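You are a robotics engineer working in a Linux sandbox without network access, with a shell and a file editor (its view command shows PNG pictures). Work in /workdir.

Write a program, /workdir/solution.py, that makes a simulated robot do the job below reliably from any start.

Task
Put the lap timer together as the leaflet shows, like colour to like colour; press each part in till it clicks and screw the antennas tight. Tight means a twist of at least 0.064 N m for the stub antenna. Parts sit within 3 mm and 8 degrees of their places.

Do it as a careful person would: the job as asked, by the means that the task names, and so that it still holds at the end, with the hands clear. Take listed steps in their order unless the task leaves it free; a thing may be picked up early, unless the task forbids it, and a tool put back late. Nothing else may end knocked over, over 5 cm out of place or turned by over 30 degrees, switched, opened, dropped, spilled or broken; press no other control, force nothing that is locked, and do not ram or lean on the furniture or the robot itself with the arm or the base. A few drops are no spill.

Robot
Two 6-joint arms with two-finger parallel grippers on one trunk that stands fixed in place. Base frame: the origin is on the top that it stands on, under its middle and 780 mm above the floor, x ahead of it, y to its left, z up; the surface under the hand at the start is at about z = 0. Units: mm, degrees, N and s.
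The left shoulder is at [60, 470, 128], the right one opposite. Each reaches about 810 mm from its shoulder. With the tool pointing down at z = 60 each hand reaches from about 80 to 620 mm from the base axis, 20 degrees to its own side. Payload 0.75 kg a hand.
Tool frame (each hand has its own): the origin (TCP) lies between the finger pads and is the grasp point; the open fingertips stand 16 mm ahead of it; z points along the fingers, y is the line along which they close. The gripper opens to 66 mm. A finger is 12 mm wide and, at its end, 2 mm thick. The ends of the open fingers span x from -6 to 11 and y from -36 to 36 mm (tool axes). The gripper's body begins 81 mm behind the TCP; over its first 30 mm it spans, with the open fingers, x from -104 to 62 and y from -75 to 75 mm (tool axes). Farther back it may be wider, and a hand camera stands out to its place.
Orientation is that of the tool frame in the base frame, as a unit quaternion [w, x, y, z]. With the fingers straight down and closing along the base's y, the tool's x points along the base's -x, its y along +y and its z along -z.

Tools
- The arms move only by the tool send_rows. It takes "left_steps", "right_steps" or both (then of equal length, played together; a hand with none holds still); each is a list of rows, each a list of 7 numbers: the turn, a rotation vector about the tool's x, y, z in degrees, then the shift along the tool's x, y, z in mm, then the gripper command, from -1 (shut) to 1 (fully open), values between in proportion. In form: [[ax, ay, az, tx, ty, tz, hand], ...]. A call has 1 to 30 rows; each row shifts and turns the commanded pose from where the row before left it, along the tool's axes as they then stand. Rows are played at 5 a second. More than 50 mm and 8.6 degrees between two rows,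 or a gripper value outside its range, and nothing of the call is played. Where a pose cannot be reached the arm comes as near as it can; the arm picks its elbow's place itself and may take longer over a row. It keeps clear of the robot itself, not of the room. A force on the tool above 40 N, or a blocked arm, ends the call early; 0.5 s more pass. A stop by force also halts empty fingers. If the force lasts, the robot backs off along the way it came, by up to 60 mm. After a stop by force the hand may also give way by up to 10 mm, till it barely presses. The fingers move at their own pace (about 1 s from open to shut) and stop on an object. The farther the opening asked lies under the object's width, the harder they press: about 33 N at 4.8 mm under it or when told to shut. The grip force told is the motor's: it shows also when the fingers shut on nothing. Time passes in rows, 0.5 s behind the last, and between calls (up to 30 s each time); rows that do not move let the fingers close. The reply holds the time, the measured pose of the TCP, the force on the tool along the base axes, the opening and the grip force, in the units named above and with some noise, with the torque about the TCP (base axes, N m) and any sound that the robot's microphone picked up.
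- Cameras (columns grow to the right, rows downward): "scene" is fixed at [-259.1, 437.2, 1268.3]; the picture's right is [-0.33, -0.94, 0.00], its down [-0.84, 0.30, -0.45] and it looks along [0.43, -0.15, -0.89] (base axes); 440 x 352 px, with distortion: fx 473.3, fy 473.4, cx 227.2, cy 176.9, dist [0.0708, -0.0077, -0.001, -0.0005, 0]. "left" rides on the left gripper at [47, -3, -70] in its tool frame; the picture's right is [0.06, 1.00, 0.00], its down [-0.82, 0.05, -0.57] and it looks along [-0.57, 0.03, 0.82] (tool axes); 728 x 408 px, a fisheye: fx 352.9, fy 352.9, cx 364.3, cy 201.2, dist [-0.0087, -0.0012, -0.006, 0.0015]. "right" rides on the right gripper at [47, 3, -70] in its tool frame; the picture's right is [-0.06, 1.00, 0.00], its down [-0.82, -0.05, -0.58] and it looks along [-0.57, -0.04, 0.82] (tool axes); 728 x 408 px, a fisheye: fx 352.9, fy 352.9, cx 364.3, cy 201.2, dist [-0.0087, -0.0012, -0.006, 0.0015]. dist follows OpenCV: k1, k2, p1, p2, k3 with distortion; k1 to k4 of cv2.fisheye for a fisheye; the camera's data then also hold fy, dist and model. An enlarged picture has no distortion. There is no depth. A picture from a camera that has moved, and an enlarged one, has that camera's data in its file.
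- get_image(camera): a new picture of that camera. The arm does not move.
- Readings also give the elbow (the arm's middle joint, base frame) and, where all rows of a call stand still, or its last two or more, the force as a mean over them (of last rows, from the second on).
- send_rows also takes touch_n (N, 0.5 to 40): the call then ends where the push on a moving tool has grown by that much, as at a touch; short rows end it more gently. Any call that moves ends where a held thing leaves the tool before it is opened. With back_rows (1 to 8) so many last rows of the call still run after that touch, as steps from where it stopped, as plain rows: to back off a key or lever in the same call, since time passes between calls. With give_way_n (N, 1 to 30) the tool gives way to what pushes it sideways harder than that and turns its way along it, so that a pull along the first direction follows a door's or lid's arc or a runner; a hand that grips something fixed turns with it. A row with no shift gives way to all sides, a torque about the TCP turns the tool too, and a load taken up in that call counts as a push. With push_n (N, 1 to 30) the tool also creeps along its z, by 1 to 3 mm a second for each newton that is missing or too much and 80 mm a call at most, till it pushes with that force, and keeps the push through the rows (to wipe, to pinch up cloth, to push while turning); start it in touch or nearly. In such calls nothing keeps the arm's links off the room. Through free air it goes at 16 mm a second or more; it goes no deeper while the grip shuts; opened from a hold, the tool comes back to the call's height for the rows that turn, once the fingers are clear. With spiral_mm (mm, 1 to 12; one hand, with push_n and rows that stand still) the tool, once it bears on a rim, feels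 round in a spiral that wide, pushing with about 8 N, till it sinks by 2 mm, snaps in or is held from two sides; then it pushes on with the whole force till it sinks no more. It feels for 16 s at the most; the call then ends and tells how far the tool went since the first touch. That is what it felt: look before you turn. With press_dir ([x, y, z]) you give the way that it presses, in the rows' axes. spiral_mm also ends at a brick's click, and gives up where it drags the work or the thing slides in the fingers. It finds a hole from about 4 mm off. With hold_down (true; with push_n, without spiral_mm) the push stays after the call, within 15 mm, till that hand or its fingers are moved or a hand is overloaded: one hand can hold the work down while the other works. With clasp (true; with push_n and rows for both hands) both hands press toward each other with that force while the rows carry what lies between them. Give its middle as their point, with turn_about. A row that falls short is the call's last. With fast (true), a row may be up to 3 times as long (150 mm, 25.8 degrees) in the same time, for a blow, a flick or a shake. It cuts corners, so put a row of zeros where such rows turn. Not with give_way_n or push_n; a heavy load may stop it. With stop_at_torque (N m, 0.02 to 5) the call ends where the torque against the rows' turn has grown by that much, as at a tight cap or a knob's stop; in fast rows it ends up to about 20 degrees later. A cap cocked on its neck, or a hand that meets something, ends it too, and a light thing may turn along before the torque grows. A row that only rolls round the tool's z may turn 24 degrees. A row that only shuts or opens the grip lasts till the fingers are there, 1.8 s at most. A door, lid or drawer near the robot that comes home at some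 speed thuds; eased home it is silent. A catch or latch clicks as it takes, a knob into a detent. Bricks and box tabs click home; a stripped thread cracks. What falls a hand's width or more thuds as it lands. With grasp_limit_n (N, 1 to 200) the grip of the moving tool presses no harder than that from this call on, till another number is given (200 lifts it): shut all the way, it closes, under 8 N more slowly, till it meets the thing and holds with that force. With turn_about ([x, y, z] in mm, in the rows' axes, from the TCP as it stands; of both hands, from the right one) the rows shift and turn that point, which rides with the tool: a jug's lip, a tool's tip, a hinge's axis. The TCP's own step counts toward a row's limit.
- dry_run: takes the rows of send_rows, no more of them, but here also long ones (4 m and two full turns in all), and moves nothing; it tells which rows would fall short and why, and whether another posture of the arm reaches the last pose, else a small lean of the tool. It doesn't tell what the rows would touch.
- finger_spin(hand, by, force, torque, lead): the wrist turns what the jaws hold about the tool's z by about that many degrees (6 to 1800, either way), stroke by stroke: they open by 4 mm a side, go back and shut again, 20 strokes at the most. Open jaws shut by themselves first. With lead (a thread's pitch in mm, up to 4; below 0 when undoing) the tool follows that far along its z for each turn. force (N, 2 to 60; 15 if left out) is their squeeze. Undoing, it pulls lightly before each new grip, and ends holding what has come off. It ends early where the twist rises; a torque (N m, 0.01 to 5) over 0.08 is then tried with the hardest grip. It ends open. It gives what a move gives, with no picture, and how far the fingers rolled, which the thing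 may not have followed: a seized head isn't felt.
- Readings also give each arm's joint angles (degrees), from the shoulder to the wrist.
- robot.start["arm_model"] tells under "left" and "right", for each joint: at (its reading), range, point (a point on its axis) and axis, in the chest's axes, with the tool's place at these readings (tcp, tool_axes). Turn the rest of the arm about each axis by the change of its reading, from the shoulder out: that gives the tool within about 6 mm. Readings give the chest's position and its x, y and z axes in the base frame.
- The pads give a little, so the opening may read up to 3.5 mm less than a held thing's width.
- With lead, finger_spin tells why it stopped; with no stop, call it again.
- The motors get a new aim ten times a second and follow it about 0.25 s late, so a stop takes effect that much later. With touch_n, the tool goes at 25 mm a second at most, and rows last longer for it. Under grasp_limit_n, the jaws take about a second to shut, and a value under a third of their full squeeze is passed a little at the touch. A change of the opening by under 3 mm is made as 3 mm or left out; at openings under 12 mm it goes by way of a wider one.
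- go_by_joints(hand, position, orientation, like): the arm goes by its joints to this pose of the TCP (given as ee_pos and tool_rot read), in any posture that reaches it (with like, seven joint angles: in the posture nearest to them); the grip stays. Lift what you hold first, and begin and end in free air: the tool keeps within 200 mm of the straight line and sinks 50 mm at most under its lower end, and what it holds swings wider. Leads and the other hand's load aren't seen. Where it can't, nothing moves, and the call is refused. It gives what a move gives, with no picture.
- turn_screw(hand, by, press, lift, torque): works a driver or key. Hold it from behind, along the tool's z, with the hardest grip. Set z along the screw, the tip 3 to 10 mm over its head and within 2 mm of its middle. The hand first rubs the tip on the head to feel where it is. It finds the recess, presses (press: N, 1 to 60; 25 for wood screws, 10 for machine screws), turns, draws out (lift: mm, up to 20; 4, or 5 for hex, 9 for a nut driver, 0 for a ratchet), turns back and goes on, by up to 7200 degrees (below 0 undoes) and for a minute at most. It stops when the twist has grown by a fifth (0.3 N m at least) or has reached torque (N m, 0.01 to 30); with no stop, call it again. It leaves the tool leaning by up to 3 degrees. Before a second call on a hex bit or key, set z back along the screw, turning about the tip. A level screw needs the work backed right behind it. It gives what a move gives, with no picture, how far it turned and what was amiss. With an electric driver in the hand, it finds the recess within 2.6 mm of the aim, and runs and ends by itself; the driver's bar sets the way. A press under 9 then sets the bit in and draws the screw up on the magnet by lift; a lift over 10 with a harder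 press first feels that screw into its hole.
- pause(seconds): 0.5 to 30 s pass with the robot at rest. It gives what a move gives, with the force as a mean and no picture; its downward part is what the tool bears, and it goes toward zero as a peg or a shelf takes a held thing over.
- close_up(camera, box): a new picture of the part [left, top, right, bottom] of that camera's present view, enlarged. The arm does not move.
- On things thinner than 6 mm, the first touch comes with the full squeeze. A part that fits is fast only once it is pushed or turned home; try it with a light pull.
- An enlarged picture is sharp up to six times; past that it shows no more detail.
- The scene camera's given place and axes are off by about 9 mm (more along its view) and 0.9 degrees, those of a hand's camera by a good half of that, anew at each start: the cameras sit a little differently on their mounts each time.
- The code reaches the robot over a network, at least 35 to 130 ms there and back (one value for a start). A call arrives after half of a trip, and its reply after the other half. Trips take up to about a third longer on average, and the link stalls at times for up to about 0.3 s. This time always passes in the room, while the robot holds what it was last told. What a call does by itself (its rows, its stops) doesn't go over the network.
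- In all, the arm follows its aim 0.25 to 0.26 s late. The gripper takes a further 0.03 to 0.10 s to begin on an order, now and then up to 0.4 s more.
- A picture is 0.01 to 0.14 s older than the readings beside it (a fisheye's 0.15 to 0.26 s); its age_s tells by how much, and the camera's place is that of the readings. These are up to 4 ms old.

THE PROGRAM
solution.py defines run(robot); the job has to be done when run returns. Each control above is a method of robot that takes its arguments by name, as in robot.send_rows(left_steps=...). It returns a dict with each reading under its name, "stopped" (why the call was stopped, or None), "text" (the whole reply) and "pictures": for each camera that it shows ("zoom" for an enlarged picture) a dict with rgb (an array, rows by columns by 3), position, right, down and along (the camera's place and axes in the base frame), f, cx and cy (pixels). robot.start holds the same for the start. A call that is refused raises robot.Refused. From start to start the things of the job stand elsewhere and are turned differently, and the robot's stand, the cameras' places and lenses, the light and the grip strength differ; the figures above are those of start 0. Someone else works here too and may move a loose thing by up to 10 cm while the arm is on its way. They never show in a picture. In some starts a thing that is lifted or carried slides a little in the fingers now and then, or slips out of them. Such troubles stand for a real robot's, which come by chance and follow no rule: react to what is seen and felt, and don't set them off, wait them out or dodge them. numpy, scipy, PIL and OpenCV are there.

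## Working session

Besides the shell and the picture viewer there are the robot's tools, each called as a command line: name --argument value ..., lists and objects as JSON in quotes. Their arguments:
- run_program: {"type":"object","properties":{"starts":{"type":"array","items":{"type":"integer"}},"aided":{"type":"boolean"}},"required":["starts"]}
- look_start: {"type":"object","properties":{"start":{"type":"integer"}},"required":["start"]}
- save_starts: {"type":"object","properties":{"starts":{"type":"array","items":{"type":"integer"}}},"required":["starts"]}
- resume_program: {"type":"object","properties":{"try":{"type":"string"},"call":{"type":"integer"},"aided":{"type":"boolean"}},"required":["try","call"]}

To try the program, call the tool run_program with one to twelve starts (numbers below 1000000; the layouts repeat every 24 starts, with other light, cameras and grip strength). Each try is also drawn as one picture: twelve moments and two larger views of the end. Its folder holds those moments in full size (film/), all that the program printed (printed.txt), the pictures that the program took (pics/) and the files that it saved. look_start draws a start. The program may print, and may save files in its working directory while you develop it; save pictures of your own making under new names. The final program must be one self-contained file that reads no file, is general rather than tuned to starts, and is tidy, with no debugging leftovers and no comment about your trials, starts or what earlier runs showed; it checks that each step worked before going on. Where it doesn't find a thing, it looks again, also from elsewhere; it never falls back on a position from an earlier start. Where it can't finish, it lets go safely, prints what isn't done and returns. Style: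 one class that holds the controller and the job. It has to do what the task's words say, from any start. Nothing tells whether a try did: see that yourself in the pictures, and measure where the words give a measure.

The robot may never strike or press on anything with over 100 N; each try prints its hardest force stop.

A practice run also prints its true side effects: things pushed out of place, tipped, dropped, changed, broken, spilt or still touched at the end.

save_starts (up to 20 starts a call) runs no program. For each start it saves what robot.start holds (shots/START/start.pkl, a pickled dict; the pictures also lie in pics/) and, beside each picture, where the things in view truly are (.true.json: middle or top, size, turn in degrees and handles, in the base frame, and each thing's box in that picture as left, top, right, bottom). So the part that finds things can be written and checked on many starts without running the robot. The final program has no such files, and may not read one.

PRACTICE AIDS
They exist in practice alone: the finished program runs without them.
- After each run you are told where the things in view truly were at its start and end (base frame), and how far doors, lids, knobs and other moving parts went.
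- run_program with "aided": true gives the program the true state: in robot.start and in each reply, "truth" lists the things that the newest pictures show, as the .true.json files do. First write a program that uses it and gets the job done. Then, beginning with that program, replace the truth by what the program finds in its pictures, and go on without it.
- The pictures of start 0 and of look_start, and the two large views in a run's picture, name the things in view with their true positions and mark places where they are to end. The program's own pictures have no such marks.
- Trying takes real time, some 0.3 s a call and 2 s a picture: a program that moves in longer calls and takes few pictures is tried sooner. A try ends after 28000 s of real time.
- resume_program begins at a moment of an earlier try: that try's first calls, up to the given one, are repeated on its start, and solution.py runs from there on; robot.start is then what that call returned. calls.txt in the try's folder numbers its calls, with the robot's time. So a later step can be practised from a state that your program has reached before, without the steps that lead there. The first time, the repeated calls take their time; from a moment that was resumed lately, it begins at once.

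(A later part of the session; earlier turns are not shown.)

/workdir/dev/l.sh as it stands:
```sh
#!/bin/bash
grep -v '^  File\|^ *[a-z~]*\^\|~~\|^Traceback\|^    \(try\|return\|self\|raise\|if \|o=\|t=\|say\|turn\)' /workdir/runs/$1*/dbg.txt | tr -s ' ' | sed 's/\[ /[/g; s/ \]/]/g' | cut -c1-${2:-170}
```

run_program --starts '[148,149,150,151,152,153,154,155,156,157,158,159]'

```text
start 148: the program ran to its end; ended at 1046 s after 717 calls; force stops 0; side effects: none; picture: runs/061_start148/film.png
truly, at the start (base frame, mm): red receiver card middle [193.0, 42.0, 24.0], turned -90.0 degrees; yellow receiver card middle [193.0, 134.0, 24.0], turned -90.0 degrees; green receiver card middle [193.0, -4.0, 24.0], turned -90.0 degrees; blue receiver card middle [193.0, 88.0, 24.0], turned -90.0 degrees; processor card middle [239.0, 107.0, 24.0], turned -90.0 degrees; round beeper middle [96.0, 246.0, 11.0], turned -158.0 degrees; purple cell middle [399.0, 49.0, 9.0], turned -88.0 degrees; purple cell middle [441.0, -27.0, 9.0], turned -79.0 degrees; timer hood middle [308.0, 504.0, 32.0], turned 24.0 degrees; stub antenna middle [353.0, 134.0, 39.0], turned -90.0 degrees; stub antenna middle [353.0, 88.0, 39.0], turned -90.0 degrees; stub antenna middle [353.0, 42.0, 39.0], turned -90.0 degrees; stub antenna middle [353.0, -4.0, 39.0], turned -90.0 degrees; timer parts rack middle [272.0, 65.0, 10.0], turned -90.0 degrees; timer base middle [297.0, 290.0, 18.0], turned -90.0 degrees; flight battery middle [367.0, -250.0, 19.0], turned -90.0 degrees
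truly, at the end (base frame, mm): red receiver card middle [306.0, 359.0, 32.0], turned -91.0 degrees; yellow receiver card middle [306.0, 321.0, 32.0], turned -91.0 degrees; green receiver card middle [305.0, 283.0, 32.0], turned -90.0 degrees; blue receiver card middle [305.0, 245.0, 32.0], turned -90.0 degrees; processor card middle [271.0, 329.0, 31.0], turned -90.0 degrees; round beeper middle [273.0, 251.0, 23.0], turned -171.0 degrees; purple cell middle [235.0, 263.0, 23.0], turned -91.0 degrees; purple cell middle [236.0, 341.0, 23.0], turned -90.0 degrees; timer hood middle [270.0, 302.0, 43.0], turned -91.0 degrees; stub antenna middle [350.0, 367.0, 63.0], turned -60.0 degrees; stub antenna middle [349.0, 323.0, 63.0], turned -100.0 degrees; stub antenna middle [349.0, 279.0, 63.0], turned -82.0 degrees; stub antenna middle [349.0, 235.0, 63.0], turned -137.0 degrees; spare motor middle [311.0, -453.0, 20.0], turned -35.0 degrees; spare motor middle [305.0, -497.0, 20.0], turned -110.0 degrees; flight battery middle [367.0, -350.0, 19.0], turned -90.0 degrees
The lap timer is put together.

start 149: the program ran to its end; ended at 1026 s after 664 calls; force stops 0; side effects: none; picture: runs/061_start149/film.png
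truly, at the start (base frame, mm): red receiver card middle [243.0, 60.0, 24.0], turned -94.0 degrees; yellow receiver card middle [250.0, 152.0, 24.0], turned -94.0 degrees; green receiver card middle [240.0, 15.0, 24.0], turned -94.0 degrees; blue receiver card middle [247.0, 106.0, 24.0], turned -94.0 degrees; processor card middle [293.0, 122.0, 24.0], turned -94.0 degrees; round beeper middle [222.0, 279.0, 11.0], turned 138.0 degrees; purple cell middle [438.0, 0.0, 9.0], turned 72.0 degrees; purple cell middle [199.0, 160.0, 9.0], turned 62.0 degrees; timer hood middle [285.0, 488.0, 32.0], turned 145.0 degrees; stub antenna middle [409.0, 141.0, 39.0], turned -94.0 degrees; stub antenna middle [406.0, 95.0, 39.0], turned -94.0 degrees; stub antenna middle [403.0, 49.0, 39.0], turned -94.0 degrees; stub antenna middle [400.0, 3.0, 39.0], turned -94.0 degrees; timer base middle [347.0, 290.0, 18.0], turned -90.0 degrees; timer parts rack middle [323.0, 78.0, 10.0], turned -94.0 degrees; timer leaflet middle [590.0, 302.0, 133.0], turned -87.0 degrees
truly, at the end (base frame, mm): red receiver card middle [357.0, 357.0, 31.0], turned -92.0 degrees; yellow receiver card middle [355.0, 319.0, 31.0], turned -92.0 degrees; green receiver card middle [354.0, 281.0, 32.0], turned -91.0 degrees; blue receiver card middle [352.0, 243.0, 32.0], turned -91.0 degrees; processor card middle [321.0, 328.0, 31.0], turned -92.0 degrees; round beeper middle [320.0, 250.0, 23.0], turned 153.0 degrees; purple cell middle [285.0, 341.0, 23.0], turned -93.0 degrees; purple cell middle [283.0, 263.0, 23.0], turned -92.0 degrees; timer hood middle [319.0, 301.0, 43.0], turned 88.0 degrees; stub antenna middle [400.0, 364.0, 63.0], turned -66.0 degrees; stub antenna middle [399.0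, 320.0, 63.0], turned -93.0 degrees; stub antenna middle [397.0, 276.0, 63.0], turned -105.0 degrees; stub antenna middle [396.0, 232.0, 63.0], turned -137.0 degrees; spare motor middle [361.0, -453.0, 20.0], turned -35.0 degrees; spare motor middle [355.0, -497.0, 20.0], turned -110.0 degrees; timer base middle [336.0, 301.0, 18.0], turned -92.0 degrees
The lap timer is put together.

start 150: the program ran to its end; ended at 1084 s after 691 calls; force stops 0; side effects: none; picture: runs/061_start150/film.png
truly, at the start (base frame, mm): red receiver card middle [193.0, 42.0, 24.0], turned -90.0 degrees; yellow receiver card middle [193.0, 134.0, 24.0], turned -90.0 degrees; green receiver card middle [193.0, -4.0, 24.0], turned -90.0 degrees; blue receiver card middle [193.0, 88.0, 24.0], turned -90.0 degrees; processor card middle [238.0, 107.0, 24.0], turned -90.0 degrees; round beeper middle [249.0, 186.0, 11.0], turned -178.0 degrees; purple cell middle [177.0, 202.0, 9.0], turned 113.0 degrees; purple cell middle [147.0, 70.0, 9.0], turned -113.0 degrees; timer hood middle [232.0, 498.0, 32.0], turned 94.0 degrees; stub antenna middle [353.0, 134.0, 39.0], turned -90.0 degrees; stub antenna middle [353.0, 88.0, 39.0], turned -90.0 degrees; stub antenna middle [353.0, 42.0, 39.0], turned -90.0 degrees; stub antenna middle [353.0, -4.0, 39.0], turned -90.0 degrees; charger start key middle [501.0, -473.0, 42.0], slid to -0.0 (shut 0.0, open 2.0); charger mode dial middle [509.0, -534.0, 49.0], turned to 0.0 degrees (shut 0.0, open 270.0); charging tile middle [409.0, -498.0, 3.0], turned -90.0 degrees
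truly, at the end (base frame, mm): red receiver card middle [310.0, 354.0, 31.0], turned -90.0 degrees; yellow receiver card middle [310.0, 315.0, 32.0], turned -90.0 degrees; green receiver card middle [310.0, 278.0, 31.0], turned -89.0 degrees; blue receiver card middle [310.0, 239.0, 32.0], turned -89.0 degrees; processor card middle [275.0, 323.0, 31.0], turned -89.0 degrees; round beeper middle [278.0, 245.0, 23.0], turned 124.0 degrees; purple cell middle [239.0, 335.0, 23.0], turned -90.0 degrees; purple cell middle [240.0, 257.0, 23.0], turned -90.0 degrees; timer hood middle [275.0, 296.0, 43.0], turned 91.0 degrees; stub antenna middle [353.0, 363.0, 63.0], turned -75.0 degrees; stub antenna middle [353.0, 319.0, 63.0], turned -90.0 degrees; stub antenna middle [354.0, 275.0, 63.0], turned -80.0 degrees; stub antenna middle [354.0, 231.0, 63.0], turned -89.0 degrees; spare motor middle [312.0, -453.0, 20.0], turned -35.0 degrees; spare motor middle [305.0, -497.0, 20.0], turned -110.0 degrees; flight battery middle [367.0, -350.0, 19.0], turned -90.0 degrees
truly, parts that move: charger start key slides from 0 (shut) to 2 (open) mm: -0 at the start, -0 to -0 on the way, -0 at the end; charger mode dial turns from 0 (shut) to 270 (open) degrees: 0 at the start, 0 to 0 on the way, 0 at the end
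The lap timer is put together.

start 151: the program ran to its end; ended at 1037 s after 653 calls; force stops 0; side effects: none; picture: runs/061_start151/film.png
truly, at the start (base frame, mm): red receiver card middle [156.0, 67.0, 24.0], turned -94.0 degrees; yellow receiver card middle [162.0, 159.0, 24.0], turned -94.0 degrees; green receiver card middle [153.0, 21.0, 24.0], turned -94.0 degrees; blue receiver card middle [159.0, 113.0, 24.0], turned -94.0 degrees; processor card middle [205.0, 129.0, 24.0], turned -94.0 degrees; round beeper middle [422.0, 69.0, 11.0], turned -178.0 degrees; purple cell middle [158.0, 318.0, 9.0], turned 110.0 degrees; purple cell middle [397.0, 136.0, 9.0], turned -101.0 degrees; timer hood middle [254.0, 513.0, 32.0], turned -79.0 degrees; stub antenna middle [321.0, 149.0, 39.0], turned -94.0 degrees; stub antenna middle [318.0, 103.0, 39.0], turned -94.0 degrees; stub antenna middle [316.0, 57.0, 39.0], turned -94.0 degrees; stub antenna middle [313.0, 11.0, 39.0], turned -94.0 degrees; charger start key middle [501.0, -473.0, 42.0], slid to -0.0 (shut 0.0, open 2.0); charger mode dial middle [509.0, -534.0, 49.0], turned to 0.0 degrees (shut 0.0, open 270.0); charging tile middle [409.0, -498.0, 3.0], turned -90.0 degrees
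truly, at the end (base frame, mm): red receiver card middle [307.0, 358.0, 32.0], turned -90.0 degrees; yellow receiver card middle [308.0, 320.0, 32.0], turned -90.0 degrees; green receiver card middle [308.0, 282.0, 32.0], turned -90.0 degrees; blue receiver card middle [309.0, 244.0, 32.0], turned -89.0 degrees; processor card middle [273.0, 328.0, 31.0], turned -90.0 degrees; round beeper middle [277.0, 250.0, 23.0], turned -132.0 degrees; purple cell middle [239.0, 262.0, 23.0], turned -90.0 degrees; purple cell middle [238.0, 340.0, 23.0], turned -90.0 degrees; timer hood middle [273.0, 301.0, 43.0], turned -90.0 degrees; stub antenna middle [352.0, 368.0, 63.0], turned -74.0 degrees; stub antenna middle [352.0, 324.0, 63.0], turned -105.0 degrees; stub antenna middle [352.0, 280.0, 63.0], turned -98.0 degrees; stub antenna middle [353.0, 236.0, 63.0], turned -137.0 degrees; spare motor middle [312.0, -453.0, 20.0], turned -35.0 degrees; spare motor middle [305.0, -497.0, 20.0], turned -110.0 degrees; flight battery middle [367.0, -350.0, 19.0], turned -90.0 degrees
truly, parts that move: charger start key slides from 0 (shut) to 2 (open) mm: -0 at the start, -0 to -0 on the way, -0 at the end; charger mode dial turns from 0 (shut) to 270 (open) degrees: 0 at the start, 0 to 0 on the way, 0 at the end
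The lap timer is put together.

start 152: the program ran to its end; ended at 1084 s after 705 calls; force stops 0; side effects: none; picture: runs/061_start152/film.png
truly, at the start (base frame, mm): red receiver card middle [193.0, 42.0, 24.0], turned -90.0 degrees; yellow receiver card middle [193.0, 134.0, 24.0], turned -90.0 degrees; green receiver card middle [193.0, -4.0, 24.0], turned -90.0 degrees; blue receiver card middle [193.0, 88.0, 24.0], turned -90.0 degrees; processor card middle [238.0, 107.0, 24.0], turned -90.0 degrees; round beeper middle [240.0, 15.0, 16.0], turned -90.0 degrees; purple cell middle [186.0, 178.0, 9.0], turned -175.0 degrees; purple cell middle [152.0, 8.0, 9.0], turned 78.0 degrees; timer hood middle [332.0, 549.0, 32.0], turned 82.0 degrees; stub antenna middle [353.0, 134.0, 39.0], turned -90.0 degrees; stub antenna middle [353.0, 88.0, 39.0], turned -90.0 degrees; stub antenna middle [353.0, 42.0, 39.0], turned -90.0 degrees; stub antenna middle [353.0, -4.0, 39.0], turned -90.0 degrees; charger start key middle [501.0, -473.0, 42.0], slid to -0.0 (shut 0.0, open 2.0); charger mode dial middle [509.0, -534.0, 49.0], turned to 0.0 degrees (shut 0.0, open 270.0); charging tile middle [409.0, -498.0, 3.0], turned -90.0 degrees
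truly, at the end (base frame, mm): red receiver card middle [301.0, 359.0, 32.0], turned -90.0 degrees; yellow receiver card middle [302.0, 321.0, 32.0], turned -90.0 degrees; green receiver card middle [302.0, 283.0, 32.0], turned -90.0 degrees; blue receiver card middle [302.0, 245.0, 32.0], turned -89.0 degrees; processor card middle [267.0, 329.0, 31.0], turned -89.0 degrees; round beeper middle [270.0, 251.0, 23.0], turned -46.0 degrees; purple cell middle [231.0, 341.0, 23.0], turned -89.0 degrees; purple cell middle [232.0, 263.0, 23.0], turned -89.0 degrees; timer hood middle [266.0, 302.0, 43.0], turned 90.0 degrees; stub antenna middle [345.0, 369.0, 63.0], turned -60.0 degrees; stub antenna middle [345.0, 325.0, 63.0], turned -105.0 degrees; stub antenna middle [346.0, 281.0, 63.0], turned -91.0 degrees; stub antenna middle [346.0, 237.0, 63.0], turned -88.0 degrees; spare motor middle [312.0, -453.0, 20.0], turned -35.0 degrees; flight battery middle [367.0, -350.0, 19.0], turned -90.0 degrees; spare motor middle [305.0, -497.0, 20.0], turned -110.0 degrees
truly, parts that move: charger start key slides from 0 (shut) to 2 (open) mm: -0 at the start, -0 to -0 on the way, -0 at the end; charger mode dial turns from 0 (shut) to 270 (open) degrees: 0 at the start, 0 to 0 on the way, 0 at the end
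Trouble: the cell is not where it was.
The lap timer is put together.

start 153: the program ran to its end; ended at 704 s after 485 calls; force stops 0; side effects: none; picture: runs/061_start153/film.png
truly, at the start (base frame, mm): red receiver card middle [206.0, 44.0, 24.0], turned -88.0 degrees; yellow receiver card middle [202.0, 136.0, 24.0], turned -88.0 degrees; green receiver card middle [208.0, -2.0, 24.0], turned -88.0 degrees; blue receiver card middle [204.0, 90.0, 24.0], turned -88.0 degrees; processor card middle [249.0, 111.0, 24.0], turned -88.0 degrees; round beeper middle [165.0, 247.0, 11.0], turned 121.0 degrees; purple cell middle [446.0, 8.0, 9.0], turned -175.0 degrees; purple cell middle [355.0, -36.0, 9.0], turned 1.0 degrees; timer hood middle [307.0, 544.0, 32.0], turned -104.0 degrees; stub antenna middle [362.0, 143.0, 39.0], turned -88.0 degrees; stub antenna middle [364.0, 97.0, 39.0], turned -88.0 degrees; stub antenna middle [366.0, 51.0, 39.0], turned -88.0 degrees; stub antenna middle [368.0, 5.0, 39.0], turned -88.0 degrees; timer parts rack middle [284.0, 71.0, 10.0], turned -88.0 degrees; timer base middle [297.0, 290.0, 18.0], turned -90.0 degrees; timer leaflet middle [526.0, 406.0, 133.0], turned -95.0 degrees
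truly, at the end (base frame, mm): red receiver card middle [312.0, 351.0, 31.0], turned -91.0 degrees; yellow receiver card middle [311.0, 313.0, 31.0], turned -91.0 degrees; green receiver card middle [311.0, 275.0, 32.0], turned -91.0 degrees; blue receiver card middle [309.0, 237.0, 31.0], turned -91.0 degrees; processor card middle [276.0, 321.0, 31.0], turned -91.0 degrees; round beeper middle [277.0, 243.0, 23.0], turned 134.0 degrees; purple cell middle [446.0, 8.0, 9.0], turned -175.0 degrees; purple cell middle [463.0, -146.0, 9.0], turned 51.0 degrees; timer hood middle [307.0, 544.0, 32.0], turned -104.0 degrees; stub antenna middle [362.0, 143.0, 39.0], turned -88.0 degrees; stub antenna middle [364.0, 97.0, 39.0], turned -88.0 degrees; stub antenna middle [366.0, 51.0, 39.0], turned -88.0 degrees; stub antenna middle [368.0, 5.0, 39.0], turned -88.0 degrees; timer leaflet middle [526.0, 406.0, 133.0], turned -95.0 degrees; spare motor middle [312.0, -453.0, 20.0], turned -35.0 degrees; spare motor middle [305.0, -497.0, 20.0], turned -110.0 degrees
Trouble: the cell slipped out of the fingers.
Trouble: the cell was not found.
Trouble: the cell was not found.
Trouble: the cell was not found.
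Trouble: the cell was not found.
Trouble: the cell was not found.
Trouble: the cell was not found.
Trouble: the cell was not found.
Trouble: the cell was not found.
Trouble: the cell was not found.
Trouble: the cell was not found.
Trouble: the cell was not found.
Not fitted: cell, cell, hood, antenna, antenna, antenna, antenna.

start 154: the program ran to its end; ended at 958 s after 626 calls; force stops 0; side effects: none; picture: runs/061_start154/film.png
truly, at the start (base frame, mm): red receiver card middle [210.0, 62.0, 24.0], turned -96.0 degrees; yellow receiver card middle [220.0, 154.0, 24.0], turned -96.0 degrees; green receiver card middle [206.0, 17.0, 24.0], turned -96.0 degrees; blue receiver card middle [215.0, 108.0, 24.0], turned -96.0 degrees; processor card middle [262.0, 123.0, 24.0], turned -96.0 degrees; round beeper middle [155.0, 71.0, 11.0], turned -9.0 degrees; purple cell middle [163.0, 259.0, 9.0], turned 156.0 degrees; purple cell middle [307.0, 28.0, 22.0], turned -96.0 degrees; timer hood middle [290.0, 527.0, 32.0], turned -117.0 degrees; stub antenna middle [379.0, 138.0, 39.0], turned -96.0 degrees; stub antenna middle [374.0, 92.0, 39.0], turned -96.0 degrees; stub antenna middle [370.0, 47.0, 39.0], turned -96.0 degrees; stub antenna middle [365.0, 1.0, 39.0], turned -96.0 degrees; timer parts rack middle [291.0, 78.0, 10.0], turned -96.0 degrees; flight battery middle [367.0, -250.0, 19.0], turned -90.0 degrees; timer base middle [297.0, 290.0, 18.0], turned -90.0 degrees
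truly, at the end (base frame, mm): red receiver card middle [305.0, 355.0, 32.0], turned -90.0 degrees; yellow receiver card middle [306.0, 317.0, 32.0], turned -89.0 degrees; green receiver card middle [306.0, 279.0, 31.0], turned -89.0 degrees; blue receiver card middle [307.0, 241.0, 32.0], turned -88.0 degrees; processor card middle [271.0, 324.0, 31.0], turned -89.0 degrees; round beeper middle [275.0, 246.0, 23.0], turned 23.0 degrees; purple cell middle [235.0, 336.0, 23.0], turned -89.0 degrees; purple cell middle [237.0, 258.0, 23.0], turned -89.0 degrees; timer hood middle [271.0, 297.0, 43.0], turned -89.0 degrees; stub antenna middle [348.0, 365.0, 63.0], turned -67.0 degrees; stub antenna middle [349.0, 321.0, 63.0], turned -132.0 degrees; stub antenna middle [351.0, 277.0, 63.0], turned -147.0 degrees; stub antenna middle [352.0, 233.0, 63.0], turned -147.0 degrees; spare motor middle [312.0, -453.0, 20.0], turned -35.0 degrees; flight battery middle [367.0, -350.0, 19.0], turned -90.0 degrees; spare motor middle [305.0, -497.0, 20.0], turned -110.0 degrees
The lap timer is put together.

start 155: the program ran to its end; ended at 747 s after 391 calls; force stops 0; side effects: none; picture: runs/061_start155/film.png
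truly, at the start (base frame, mm): red receiver card middle [222.0, 67.0, 24.0], turned -92.0 degrees; yellow receiver card middle [226.0, 159.0, 24.0], turned -92.0 degrees; green receiver card middle [220.0, 21.0, 24.0], turned -92.0 degrees; blue receiver card middle [224.0, 113.0, 24.0], turned -92.0 degrees; processor card middle [270.0, 130.0, 24.0], turned -92.0 degrees; round beeper middle [170.0, 61.0, 11.0], turned -95.0 degrees; purple cell middle [451.0, 11.0, 9.0], turned -57.0 degrees; purple cell middle [156.0, 208.0, 9.0], turned -58.0 degrees; timer hood middle [313.0, 517.0, 32.0], turned -116.0 degrees; stub antenna middle [386.0, 153.0, 39.0], turned -92.0 degrees; stub antenna middle [384.0, 107.0, 39.0], turned -92.0 degrees; stub antenna middle [382.0, 61.0, 39.0], turned -92.0 degrees; stub antenna middle [380.0, 15.0, 39.0], turned -92.0 degrees; timer parts rack middle [301.0, 87.0, 10.0], turned -92.0 degrees; timer base middle [297.0, 290.0, 18.0], turned -90.0 degrees; timer leaflet middle [580.0, 298.0, 133.0], turned -96.0 degrees
truly, at the end (base frame, mm): red receiver card middle [311.0, 350.0, 31.0], turned -90.0 degrees; yellow receiver card middle [310.0, 312.0, 32.0], turned -90.0 degrees; green receiver card middle [310.0, 274.0, 32.0], turned -89.0 degrees; blue receiver card middle [310.0, 236.0, 31.0], turned -90.0 degrees; processor card middle [275.0, 320.0, 31.0], turned -90.0 degrees; round beeper middle [155.0, 136.0, 11.0], turned -17.0 degrees; purple cell middle [451.0, 11.0, 9.0], turned -57.0 degrees; purple cell middle [170.0, 108.0, 9.0], turned 41.0 degrees; timer hood middle [313.0, 517.0, 32.0], turned -116.0 degrees; stub antenna middle [386.0, 153.0, 39.0], turned -92.0 degrees; stub antenna middle [384.0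, 107.0, 39.0], turned -92.0 degrees; stub antenna middle [382.0, 61.0, 39.0], turned -92.0 degrees; stub antenna middle [380.0, 15.0, 39.0], turned -92.0 degrees; spare motor middle [311.0, -453.0, 20.0], turned -35.0 degrees; spare motor middle [305.0, -497.0, 20.0], turned -110.0 degrees; flight battery middle [367.0, -350.0, 19.0], turned -90.0 degrees
Trouble: the beeper is not where it was.
Trouble: the beeper is not where it was.
Trouble: the beeper is not where it was.
Trouble: the beeper is not where it was.
Trouble: the beeper is not where it was.
Trouble: the beeper is not where it was.
Trouble: the beeper is not where it was.
Trouble: the beeper is not where it was.
Trouble: the beeper is not where it was.
Not fitted: beeper, cell, cell, hood, antenna, antenna, antenna, antenna.

start 156: the program ran to its end; ended at 1063 s after 699 calls; force stops 0; side effects: none; picture: runs/061_start156/film.png
truly, at the start (base frame, mm): red receiver card middle [181.0, 64.0, 24.0], turned -97.0 degrees; yellow receiver card middle [191.0, 155.0, 24.0], turned -97.0 degrees; green receiver card middle [175.0, 18.0, 24.0], turned -97.0 degrees; blue receiver card middle [186.0, 110.0, 24.0], turned -97.0 degrees; processor card middle [233.0, 123.0, 24.0], turned -97.0 degrees; round beeper middle [493.0, 49.0, 11.0], turned 167.0 degrees; purple cell middle [288.0, 123.0, 22.0], turned -97.0 degrees; purple cell middle [291.0, -35.0, 18.0], turned -83.0 degrees; timer hood middle [234.0, 498.0, 32.0], turned -96.0 degrees; stub antenna middle [350.0, 137.0, 39.0], turned -97.0 degrees; stub antenna middle [345.0, 91.0, 39.0], turned -97.0 degrees; stub antenna middle [340.0, 45.0, 39.0], turned -97.0 degrees; stub antenna middle [334.0, 0.0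, 39.0], turned -97.0 degrees; charger start key middle [501.0, -473.0, 42.0], slid to -0.0 (shut 0.0, open 2.0); charger mode dial middle [509.0, -534.0, 49.0], turned to 0.0 degrees (shut 0.0, open 270.0); charging tile middle [409.0, -498.0, 3.0], turned -90.0 degrees
truly, at the end (base frame, mm): red receiver card middle [308.0, 355.0, 32.0], turned -90.0 degrees; yellow receiver card middle [309.0, 317.0, 31.0], turned -90.0 degrees; green receiver card middle [309.0, 279.0, 32.0], turned -89.0 degrees; blue receiver card middle [309.0, 241.0, 31.0], turned -90.0 degrees; processor card middle [274.0, 325.0, 31.0], turned -90.0 degrees; purple cell middle [238.0, 337.0, 23.0], turned -90.0 degrees; purple cell middle [239.0, 259.0, 23.0], turned -89.0 degrees; timer hood middle [274.0, 298.0, 43.0], turned -90.0 degrees; stub antenna middle [352.0, 365.0, 63.0], turned -90.0 degrees; stub antenna middle [352.0, 321.0, 63.0], turned -102.0 degrees; stub antenna middle [353.0, 277.0, 63.0], turned -104.0 degrees; stub antenna middle [353.0, 233.0, 63.0], turned -151.0 degrees; timer leaflet middle [528.0, 350.0, 133.0], turned -81.0 degrees; spare motor middle [312.0, -453.0, 20.0], turned -35.0 degrees; flight battery middle [367.0, -350.0, 19.0], turned -90.0 degrees; spare motor middle [305.0, -497.0, 20.0], turned -110.0 degrees
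truly, parts that move: charger start key slides from 0 (shut) to 2 (open) mm: -0 at the start, -0 to -0 on the way, -0 at the end; charger mode dial turns from 0 (shut) to 270 (open) degrees: 0 at the start, 0 to 0 on the way, 0 at the end
The lap timer is put together.

start 157: the program ran to its end; ended at 1060 s after 685 calls; force stops 0; side effects: none; picture: runs/061_start157/film.png
truly, at the start (base frame, mm): red receiver card middle [211.0, 52.0, 24.0], turned -89.0 degrees; yellow receiver card middle [210.0, 144.0, 24.0], turned -89.0 degrees; green receiver card middle [212.0, 6.0, 24.0], turned -89.0 degrees; blue receiver card middle [210.0, 98.0, 24.0], turned -89.0 degrees; processor card middle [255.0, 118.0, 24.0], turned -89.0 degrees; round beeper middle [150.0, -13.0, 11.0], turned 143.0 degrees; purple cell middle [401.0, 63.0, 9.0], turned -88.0 degrees; purple cell middle [288.0, 111.0, 22.0], turned 90.0 degrees; timer hood middle [320.0, 479.0, 32.0], turned 160.0 degrees; stub antenna middle [370.0, 147.0, 39.0], turned -89.0 degrees; stub antenna middle [370.0, 101.0, 39.0], turned -89.0 degrees; stub antenna middle [371.0, 55.0, 39.0], turned -89.0 degrees; stub antenna middle [372.0, 9.0, 39.0], turned -89.0 degrees; timer parts rack middle [289.0, 76.0, 10.0], turned -89.0 degrees; flight battery middle [367.0, -250.0, 19.0], turned -90.0 degrees; anticlockwise spare propeller middle [482.0, -191.0, 4.0], turned -90.0 degrees
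truly, at the end (base frame, mm): red receiver card middle [299.0, 359.0, 32.0], turned -89.0 degrees; yellow receiver card middle [300.0, 321.0, 32.0], turned -88.0 degrees; green receiver card middle [302.0, 283.0, 32.0], turned -88.0 degrees; blue receiver card middle [303.0, 245.0, 32.0], turned -88.0 degrees; processor card middle [265.0, 327.0, 31.0], turned -88.0 degrees; round beeper middle [271.0, 250.0, 23.0], turned 39.0 degrees; purple cell middle [232.0, 260.0, 23.0], turned -88.0 degrees; purple cell middle [229.0, 338.0, 23.0], turned -88.0 degrees; timer hood middle [266.0, 301.0, 43.0], turned 92.0 degrees; stub antenna middle [342.0, 370.0, 63.0], turned -64.0 degrees; stub antenna middle [344.0, 326.0, 63.0], turned -100.0 degrees; stub antenna middle [346.0, 282.0, 63.0], turned -64.0 degrees; stub antenna middle [347.0, 238.0, 63.0], turned -145.0 degrees; spare motor middle [311.0, -453.0, 20.0], turned -35.0 degrees; spare motor middle [305.0, -497.0, 20.0], turned -110.0 degrees; flight battery middle [367.0, -350.0, 19.0], turned -90.0 degrees
The lap timer is put together.

start 158: the program ran to its end; ended at 1106 s after 712 calls; force stops 0; side effects: none; picture: runs/061_start158/film.png
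truly, at the start (base frame, mm): red receiver card middle [193.0, 42.0, 24.0], turned -90.0 degrees; yellow receiver card middle [193.0, 134.0, 24.0], turned -90.0 degrees; green receiver card middle [193.0, -4.0, 24.0], turned -90.0 degrees; blue receiver card middle [193.0, 88.0, 24.0], turned -90.0 degrees; processor card middle [238.0, 107.0, 24.0], turned -90.0 degrees; round beeper middle [147.0, 84.0, 11.0], turned 4.0 degrees; purple cell middle [154.0, 185.0, 9.0], turned 179.0 degrees; purple cell middle [231.0, -44.0, 18.0], turned 93.0 degrees; timer hood middle [397.0, 521.0, 32.0], turned -114.0 degrees; stub antenna middle [353.0, 134.0, 39.0], turned -90.0 degrees; stub antenna middle [353.0, 88.0, 39.0], turned -90.0 degrees; stub antenna middle [353.0, 42.0, 39.0], turned -90.0 degrees; stub antenna middle [353.0, -4.0, 39.0], turned -90.0 degrees; charger start key middle [501.0, -473.0, 42.0], slid to -0.0 (shut 0.0, open 2.0); charger mode dial middle [509.0, -534.0, 49.0], turned to 0.0 degrees (shut 0.0, open 270.0); charging tile middle [409.0, -498.0, 3.0], turned -90.0 degrees
truly, at the end (base frame, mm): red receiver card middle [304.0, 358.0, 32.0], turned -87.0 degrees; yellow receiver card middle [306.0, 320.0, 32.0], turned -87.0 degrees; green receiver card middle [307.0, 282.0, 32.0], turned -87.0 degrees; blue receiver card middle [310.0, 244.0, 32.0], turned -86.0 degrees; processor card middle [271.0, 326.0, 31.0], turned -86.0 degrees; round beeper middle [277.0, 248.0, 23.0], turned 13.0 degrees; purple cell middle [239.0, 258.0, 23.0], turned -86.0 degrees; purple cell middle [235.0, 336.0, 23.0], turned -87.0 degrees; timer hood middle [272.0, 299.0, 43.0], turned -87.0 degrees; stub antenna middle [347.0, 369.0, 63.0],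 turned -57.0 degrees; stub antenna middle [349.0, 325.0, 63.0], turned -99.0 degrees; stub antenna middle [352.0, 281.0, 63.0], turned -80.0 degrees; stub antenna middle [354.0, 237.0, 63.0], turned -87.0 degrees; spare motor middle [312.0, -453.0, 20.0], turned -35.0 degrees; spare motor middle [305.0, -497.0, 20.0], turned -110.0 degrees; flight battery middle [367.0, -350.0, 19.0], turned -90.0 degrees
truly, parts that move: charger start key slides from 0 (shut) to 2 (open) mm: -0 at the start, -0 to -0 on the way, -0 at the end; charger mode dial turns from 0 (shut) to 270 (open) degrees: 0 at the start, 0 to 0 on the way, 0 at the end
Trouble: the cell is not where it was.
Trouble: the hand did not get to the antenna.
The lap timer is put together.

start 159: the program ran to its end; ended at 1061 s after 693 calls; force stops 0; side effects: none; picture: runs/061_start159/film.png
truly, at the start (base frame, mm): red receiver card middle [193.0, 42.0, 24.0], turned -90.0 degrees; yellow receiver card middle [193.0, 134.0, 24.0], turned -90.0 degrees; green receiver card middle [193.0, -4.0, 24.0], turned -90.0 degrees; blue receiver card middle [193.0, 88.0, 24.0], turned -90.0 degrees; processor card middle [239.0, 107.0, 24.0], turned -90.0 degrees; round beeper middle [412.0, 256.0, 11.0], turned 37.0 degrees; purple cell middle [146.0, -28.0, 9.0], turned -62.0 degrees; purple cell middle [414.0, 26.0, 9.0], turned 83.0 degrees; timer hood middle [311.0, 534.0, 32.0], turned -15.0 degrees; stub antenna middle [353.0, 134.0, 39.0], turned -90.0 degrees; stub antenna middle [353.0, 88.0, 39.0], turned -90.0 degrees; stub antenna middle [353.0, 42.0, 39.0], turned -90.0 degrees; stub antenna middle [353.0, -4.0, 39.0], turned -90.0 degrees; timer base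 middle [297.0, 290.0, 18.0], turned -90.0 degrees; timer parts rack middle [272.0, 65.0, 10.0], turned -90.0 degrees; anticlockwise spare propeller middle [482.0, -191.0, 4.0], turned -90.0 degrees
truly, at the end (base frame, mm): red receiver card middle [307.0, 359.0, 32.0], turned -88.0 degrees; yellow receiver card middle [308.0, 321.0, 32.0], turned -91.0 degrees; green receiver card middle [308.0, 283.0, 32.0], turned -88.0 degrees; blue receiver card middle [309.0, 245.0, 31.0], turned -89.0 degrees; processor card middle [272.0, 329.0, 31.0], turned -88.0 degrees; round beeper middle [277.0, 251.0, 23.0], turned 89.0 degrees; purple cell middle [237.0, 340.0, 23.0], turned -89.0 degrees; purple cell middle [239.0, 262.0, 23.0], turned -89.0 degrees; timer hood middle [273.0, 302.0, 43.0], turned -89.0 degrees; stub antenna middle [350.0, 369.0, 63.0], turned -65.0 degrees; stub antenna middle [351.0, 325.0, 63.0], turned -87.0 degrees; stub antenna middle [352.0, 281.0, 63.0], turned -100.0 degrees; stub antenna middle [353.0, 237.0, 63.0], turned -80.0 degrees; spare motor middle [311.0, -453.0, 20.0], turned -35.0 degrees; spare motor middle [305.0, -497.0, 20.0], turned -110.0 degrees; flight battery middle [367.0, -350.0, 19.0], turned -90.0 degrees
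The lap timer is put together.
```

```bash
cd /workdir/dev; ./l.sh 061_start155 190 | awk '/===== beeper/{f=1} f' | grep -v ' base \| rack ' | head -90
```

```text
===== beeper #178 p46
 grip cost 276 DETOUR tool [171.2 51.7 21.9 9.3 23.5 177.6] open 31 19.1s
 travelled 16s #181 t 267.9 tool [180.1 72.2 106.1 8.9 23.1 177.7] F [0.26, -0.21, 2.73] T [0.23, 0.02, -0.05] w 30.7 elb 375.8
 p47 seek beeper 0.98 [182.5 62.6 6.8 -126.8 1.5 126.8] 1s
 grip cost 329 DETOUR tool [166.8 66.1 18.5 9.5 23.4 176.3] open 31 14.5s
 travelled 10s #184 t 278.3 tool [175.2 87. 100.1 9.9 23.9 176.2] F [2.47, -6.75, -1.04] T [0.2, 0.08, -0.06] w 30.7 elb 389.1
 p48 sight 0.99/156 [182.7 62.7 7.6 -127.7 1.2 126.2]
 p49 sight 0.87/183 [181.6 61.6 8.3 -126.9 1.4 126.7]
 p50 sight 0.97/222 [182.2 61.9 9.7 -127.1 1.3 126.7]
 reached [0.8 -0.6 -1.]
 grip #195 t 289.9 tool [165.7 64.9 19.7 9.4 23.4 176.4] F [0.02, 0.01, 3.52] T [-0.01, -0.01, -0.03] w 20.4 elb 335.9
SET DOWN
 travelled 28s #201 t 310.4 tool [160.6 262.4 71. 45.6 -22.7 84.7] F [0.81, -0.92, 2.51] T [0.2, 0.03, -0.06] w 20.4 elb 337.1
 ! call 204 ["stopped in row 10: touch"]
===== beeper #207 p52
 grip cost 105 tool [164.2 270.5 22.8 -33.7 -4.5 -67.6] open 31 9.7s
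 travelled 13s #209 t 334.3 tool [187.2 309.3 98.7 -34.7 -5.6 -67.6] F [4.57, -2.53, -0.94] T [0.05, -0.21, 0.08] w 31.4 elb 500.2
 p53 seek beeper 0.96 [157.5 248.6 -1. -38.1 41.4 83.3] 1s
 grip cost 89 tool [159.9 265.7 20. -28.8 -11.7 -76.6] open 31 0.8s
 travelled 4s #212 t 338.3 tool [168.2 306.3 97.2 -28.9 -12. -77.1] F [3.97, -1.44, 0.68] T [0.0, 0.21, -0.05] w 31.4 elb 521.0
 p54 sight 0.87/153 [159. 251.3 2.4 -40.3 39. 84.8]
 p55 sight 0.87/178 None
TROUBLE the beeper is not where it was
===== beeper #217 p56
 travelled 5s #219 t 347.8 tool [213.4 249.8 187.8 -3.7 15.3 -34.4] F [0.7, -0.64, -3.7] T [-0.11, -0.23, 0.03] w 65.9 elb 455.9
 p56 seek beeper 0.96 [159. 249.7 1.7 -37.4 41.1 78.2] 2s
 grip cost 244 tool [162. 263.7 21.5 -19.6 -2.6 -83.9] open 42 19.1s
 travelled 13s #221 t 363.4 tool [176.5 284. 111. -18.8 -4.3 -84.6] F [3.5, -3.24, 0.45] T [0.15, 0.15, -0.11] w 42.2 elb 515.0
 p58 seek beeper 0.94 [158.9 251.9 1.7 -37.9 40.8 78.8] 2s
 grip cost 242 tool [161.7 265.9 21.5 -19.5 -2.9 -83.2] open 42 15.5s
 travelled 6s #224 t 373.8 tool [176.4 288.2 99.1 -19.4 -2.5 -83.5] F [0.07, 0.07, 2.83] T [0.06, 0.07, -0.05] w 42.2 elb 510.1
 p59 sight 0.89/156 [158.1 252. 1. -37.5 40.5 78.9]
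 p60 sight 0.84/183 0.87/181 [157.3 251.9 0.2 -37.8 40.4 79.]
 BEARS [-0.5, 7.6, 21.4] #230
 p61 sight 0.99/222 None
TROUBLE the beeper is not where it was
===== beeper #232 p62
 travelled 4s #234 t 385.4 tool [211.1 254.4 195.5 -5.7 14.7 -34.3] F [-2.57, 3.39, -2.14] T [-0.14, -0.04, 0.03] w 65.9 elb 467.0
 p62 seek beeper 0.95 [158.9 249.9 1.8 -37.6 41. 78.6] 1s
 grip cost 390 tool [161.7 265.9 21.1 -28.3 -12.4 -81.2] open 42 9.5s
 travelled 10s #236 t 398.7 tool [173.1 299.9 98.8 -27.2 -12.5 -81.8] F [3.76, -2.4, 0.37] T [0.12, 0.16, -0.14] w 42.2 elb 522.0
 p64 seek beeper 0.94 [157.6 252.6 5.8 -37.1 42.2 82.5] 0s
 grip cost 335 tool [162.1 269.9 26.3 -34.7 -3. -65.] open 31 9.8s
 travelled 9s #239 t 409.5 tool [184.7 310.9 95.4 -34.8 -2.7 -65.1] F [-3.85, 1.14, -1.42] T [0.05, -0.23, 0.05] w 31.1 elb 488.0
 p65 sight 0.91/150 [155.7 253.6 8. -36.7 42.4 82.4]
 p66 sight 0.82/179 0.82/179 [155.2 253.4 8.2 -36.9 42.3 82.4]
 BEARS [-0.6, 9.2, 19.8] #246
 p67 sight 0.89/210 None
TROUBLE the beeper is not where it was
===== beeper #248 p68
 travelled 4s #250 t 422.2 tool [208.1 253.8 185.1 -6.8 14.9 -35.3] F [-3.08, 3.12, -2.26] T [-0.22, -0.11, 0.05] w 65.9 elb 467.9
 p68 seek beeper 0.99 [157.8 249.8 1.7 -37.5 41.1 78.4] 1s
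 grip cost 511 tool [160.6 265.8 21. -28.3 -12.3 -81.4] open 42 8.5s
 travelled 9s #252 t 435.0 tool [173.3 302.7 106.9 -25.6 -11.6 -82.3] F [4.06, -2.14, 0.54] T [0.1, 0.14, -0.11] w 42.2 elb 522.1
 p70 seek beeper 0.93 [158.9 251.9 0.2 -37.8 41. 78.9] 0s
 grip cost 507 tool [161.8 268.9 21.3 -28.2 -12.5 -80.9] open 31 8.5s
 travelled 7s #255 t 445.7 tool [174.5 307.2 95. -28.5 -12.3 -80.6] F [0.19, -0.9, 1.75] T [0.01, -0.24, 0.06] w 31.1 elb 514.0
 p71 sight 0.93/148 [157.2 252.6 1.5 -36.9 41.5 78.5]
 p72 sight 0.88/179 None
TROUBLE the beeper is not where it was
===== beeper #260 p73
 travelled 3s #261 t 453.9 tool [210.6 253.5 193.7 -6.1 15.5 -34.3] F [-2.62, 3.05, -2.29] T [-0.22, -0.14, 0.03] w 65.9 elb 466.0
 p73 seek beeper 0.94 [160.4 249.5 2.2 -41.8 38.7 88.2] 2s
 grip cost 633 tool [163. 267.9 22.1 -38.2 0. -45.8] open 31 11.4s
 travelled 12s #264 t 467.9 tool [183.4 314.7 93.1 -36.5 -1.6 -46.8] F [0.27, 0.12, 2.99] T [0.03, 0.18, -0.14] w 31.1 elb 489.9
 p75 seek beeper 0.93 [157.3 253.1 2.5 -38.1 40. 75.1] 2s
 grip cost 643 DETOUR tool [158.1 265.1 24.6 -0.7 -4.3 -98.] open 31 10.7s
 travelled 10s #269 t 484.5 tool [158.4 269.7 107. -0.9 -3.8 -98.1] F [1.78, -4.15, -0.17] T [-0.1, -0.02, 0.02] w 31.1 elb 519.0
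 p76 sight 0.99/158 [162. 252.4 2.6 -39.6 38.1 76.3]
 p77 sight 0.98/186 [160.4 252.2 2.7 -39.7 38.4 76.1]
 p78 sight 0.90/220 [159.3 252.6 2.6 -39.5 38.5 76.]
 reached [0.4 -0.9 0.2]
 grip #278 t 493.5 tool [160.3 264.7 24.5 0.5 -5.5 -96.8] F [0.34, -1.22, 4.0] T [0.21, 0.06, 0.03] w 20.4 elb 462.9
SET DOWN
 travelled 10s #282 t 506.0 tool [161.9 113.9 75.1 -9.7 10.5 -93.5] F [0.69, -0.35, 2.4] T [0.2, 0.01, -0.09] w 20.4 elb 357.2
 ! call 285 ["stopped in row 3: touch"]
===== beeper #288 p80
 grip cost 65 tool [161.4 122.4 34.7 -25.7 33. 72.9] open 42 0.3s
 travelled 6s #289 t 519.5 tool [175.1 170.3 105.7 -25.7 34.3 72.5] F [3.55, -4.42, -0.74] T [0.11, 0.1, -0.22] w 42.5 elb 480.9
 p81 seek beeper 0.41 [154.3 105.3 9.5 124.8 4.9 -124.7] 2s
 p81 seek beeper 0.62 [155.1 111.5 10.5 113.1 25.6 -113.1] 1s
 grip cost 649 DETOUR tool [144. 102.8 21.9 13.4 9.2 26.1] open 31 9.8s
 travelled 9s #292 t 534.3 tool [163.5 89.9 106.2 12.9 9.2 26.9] F [-2.27, 5.81, -0.61] T [-0.21, -0.04, 0.04] w 31.4 elb 318.0
 p82 sight 0.19/160 0.22/161 None
TROUBLE the beeper is not where it was
===== beeper #295 p83
 travelled 2s #296 t 540.8 tool [206.8 111.3 183.9 -4.8 17. -34.5] F [0.76, -2.06, -3.67] T [-0.12, -0.17, 0.07] w 65.9 elb 365.1
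 p83 seek beeper 0.75 [147.4 103.8 3.1 -76.8 2. 161.] 1s
 grip cost 467 DETOUR tool [137.7 107.1 24.6 -12.7 9.2 6.5] open 31 10.4s
 travelled 8s #298 t 554.1 tool [150.7 124.2 110.7 -13.2 9. 6.5] F [2.9, -6.14, -0.32] T [0.17, 0.13, -0.02] w 31.1 elb 420.1
```

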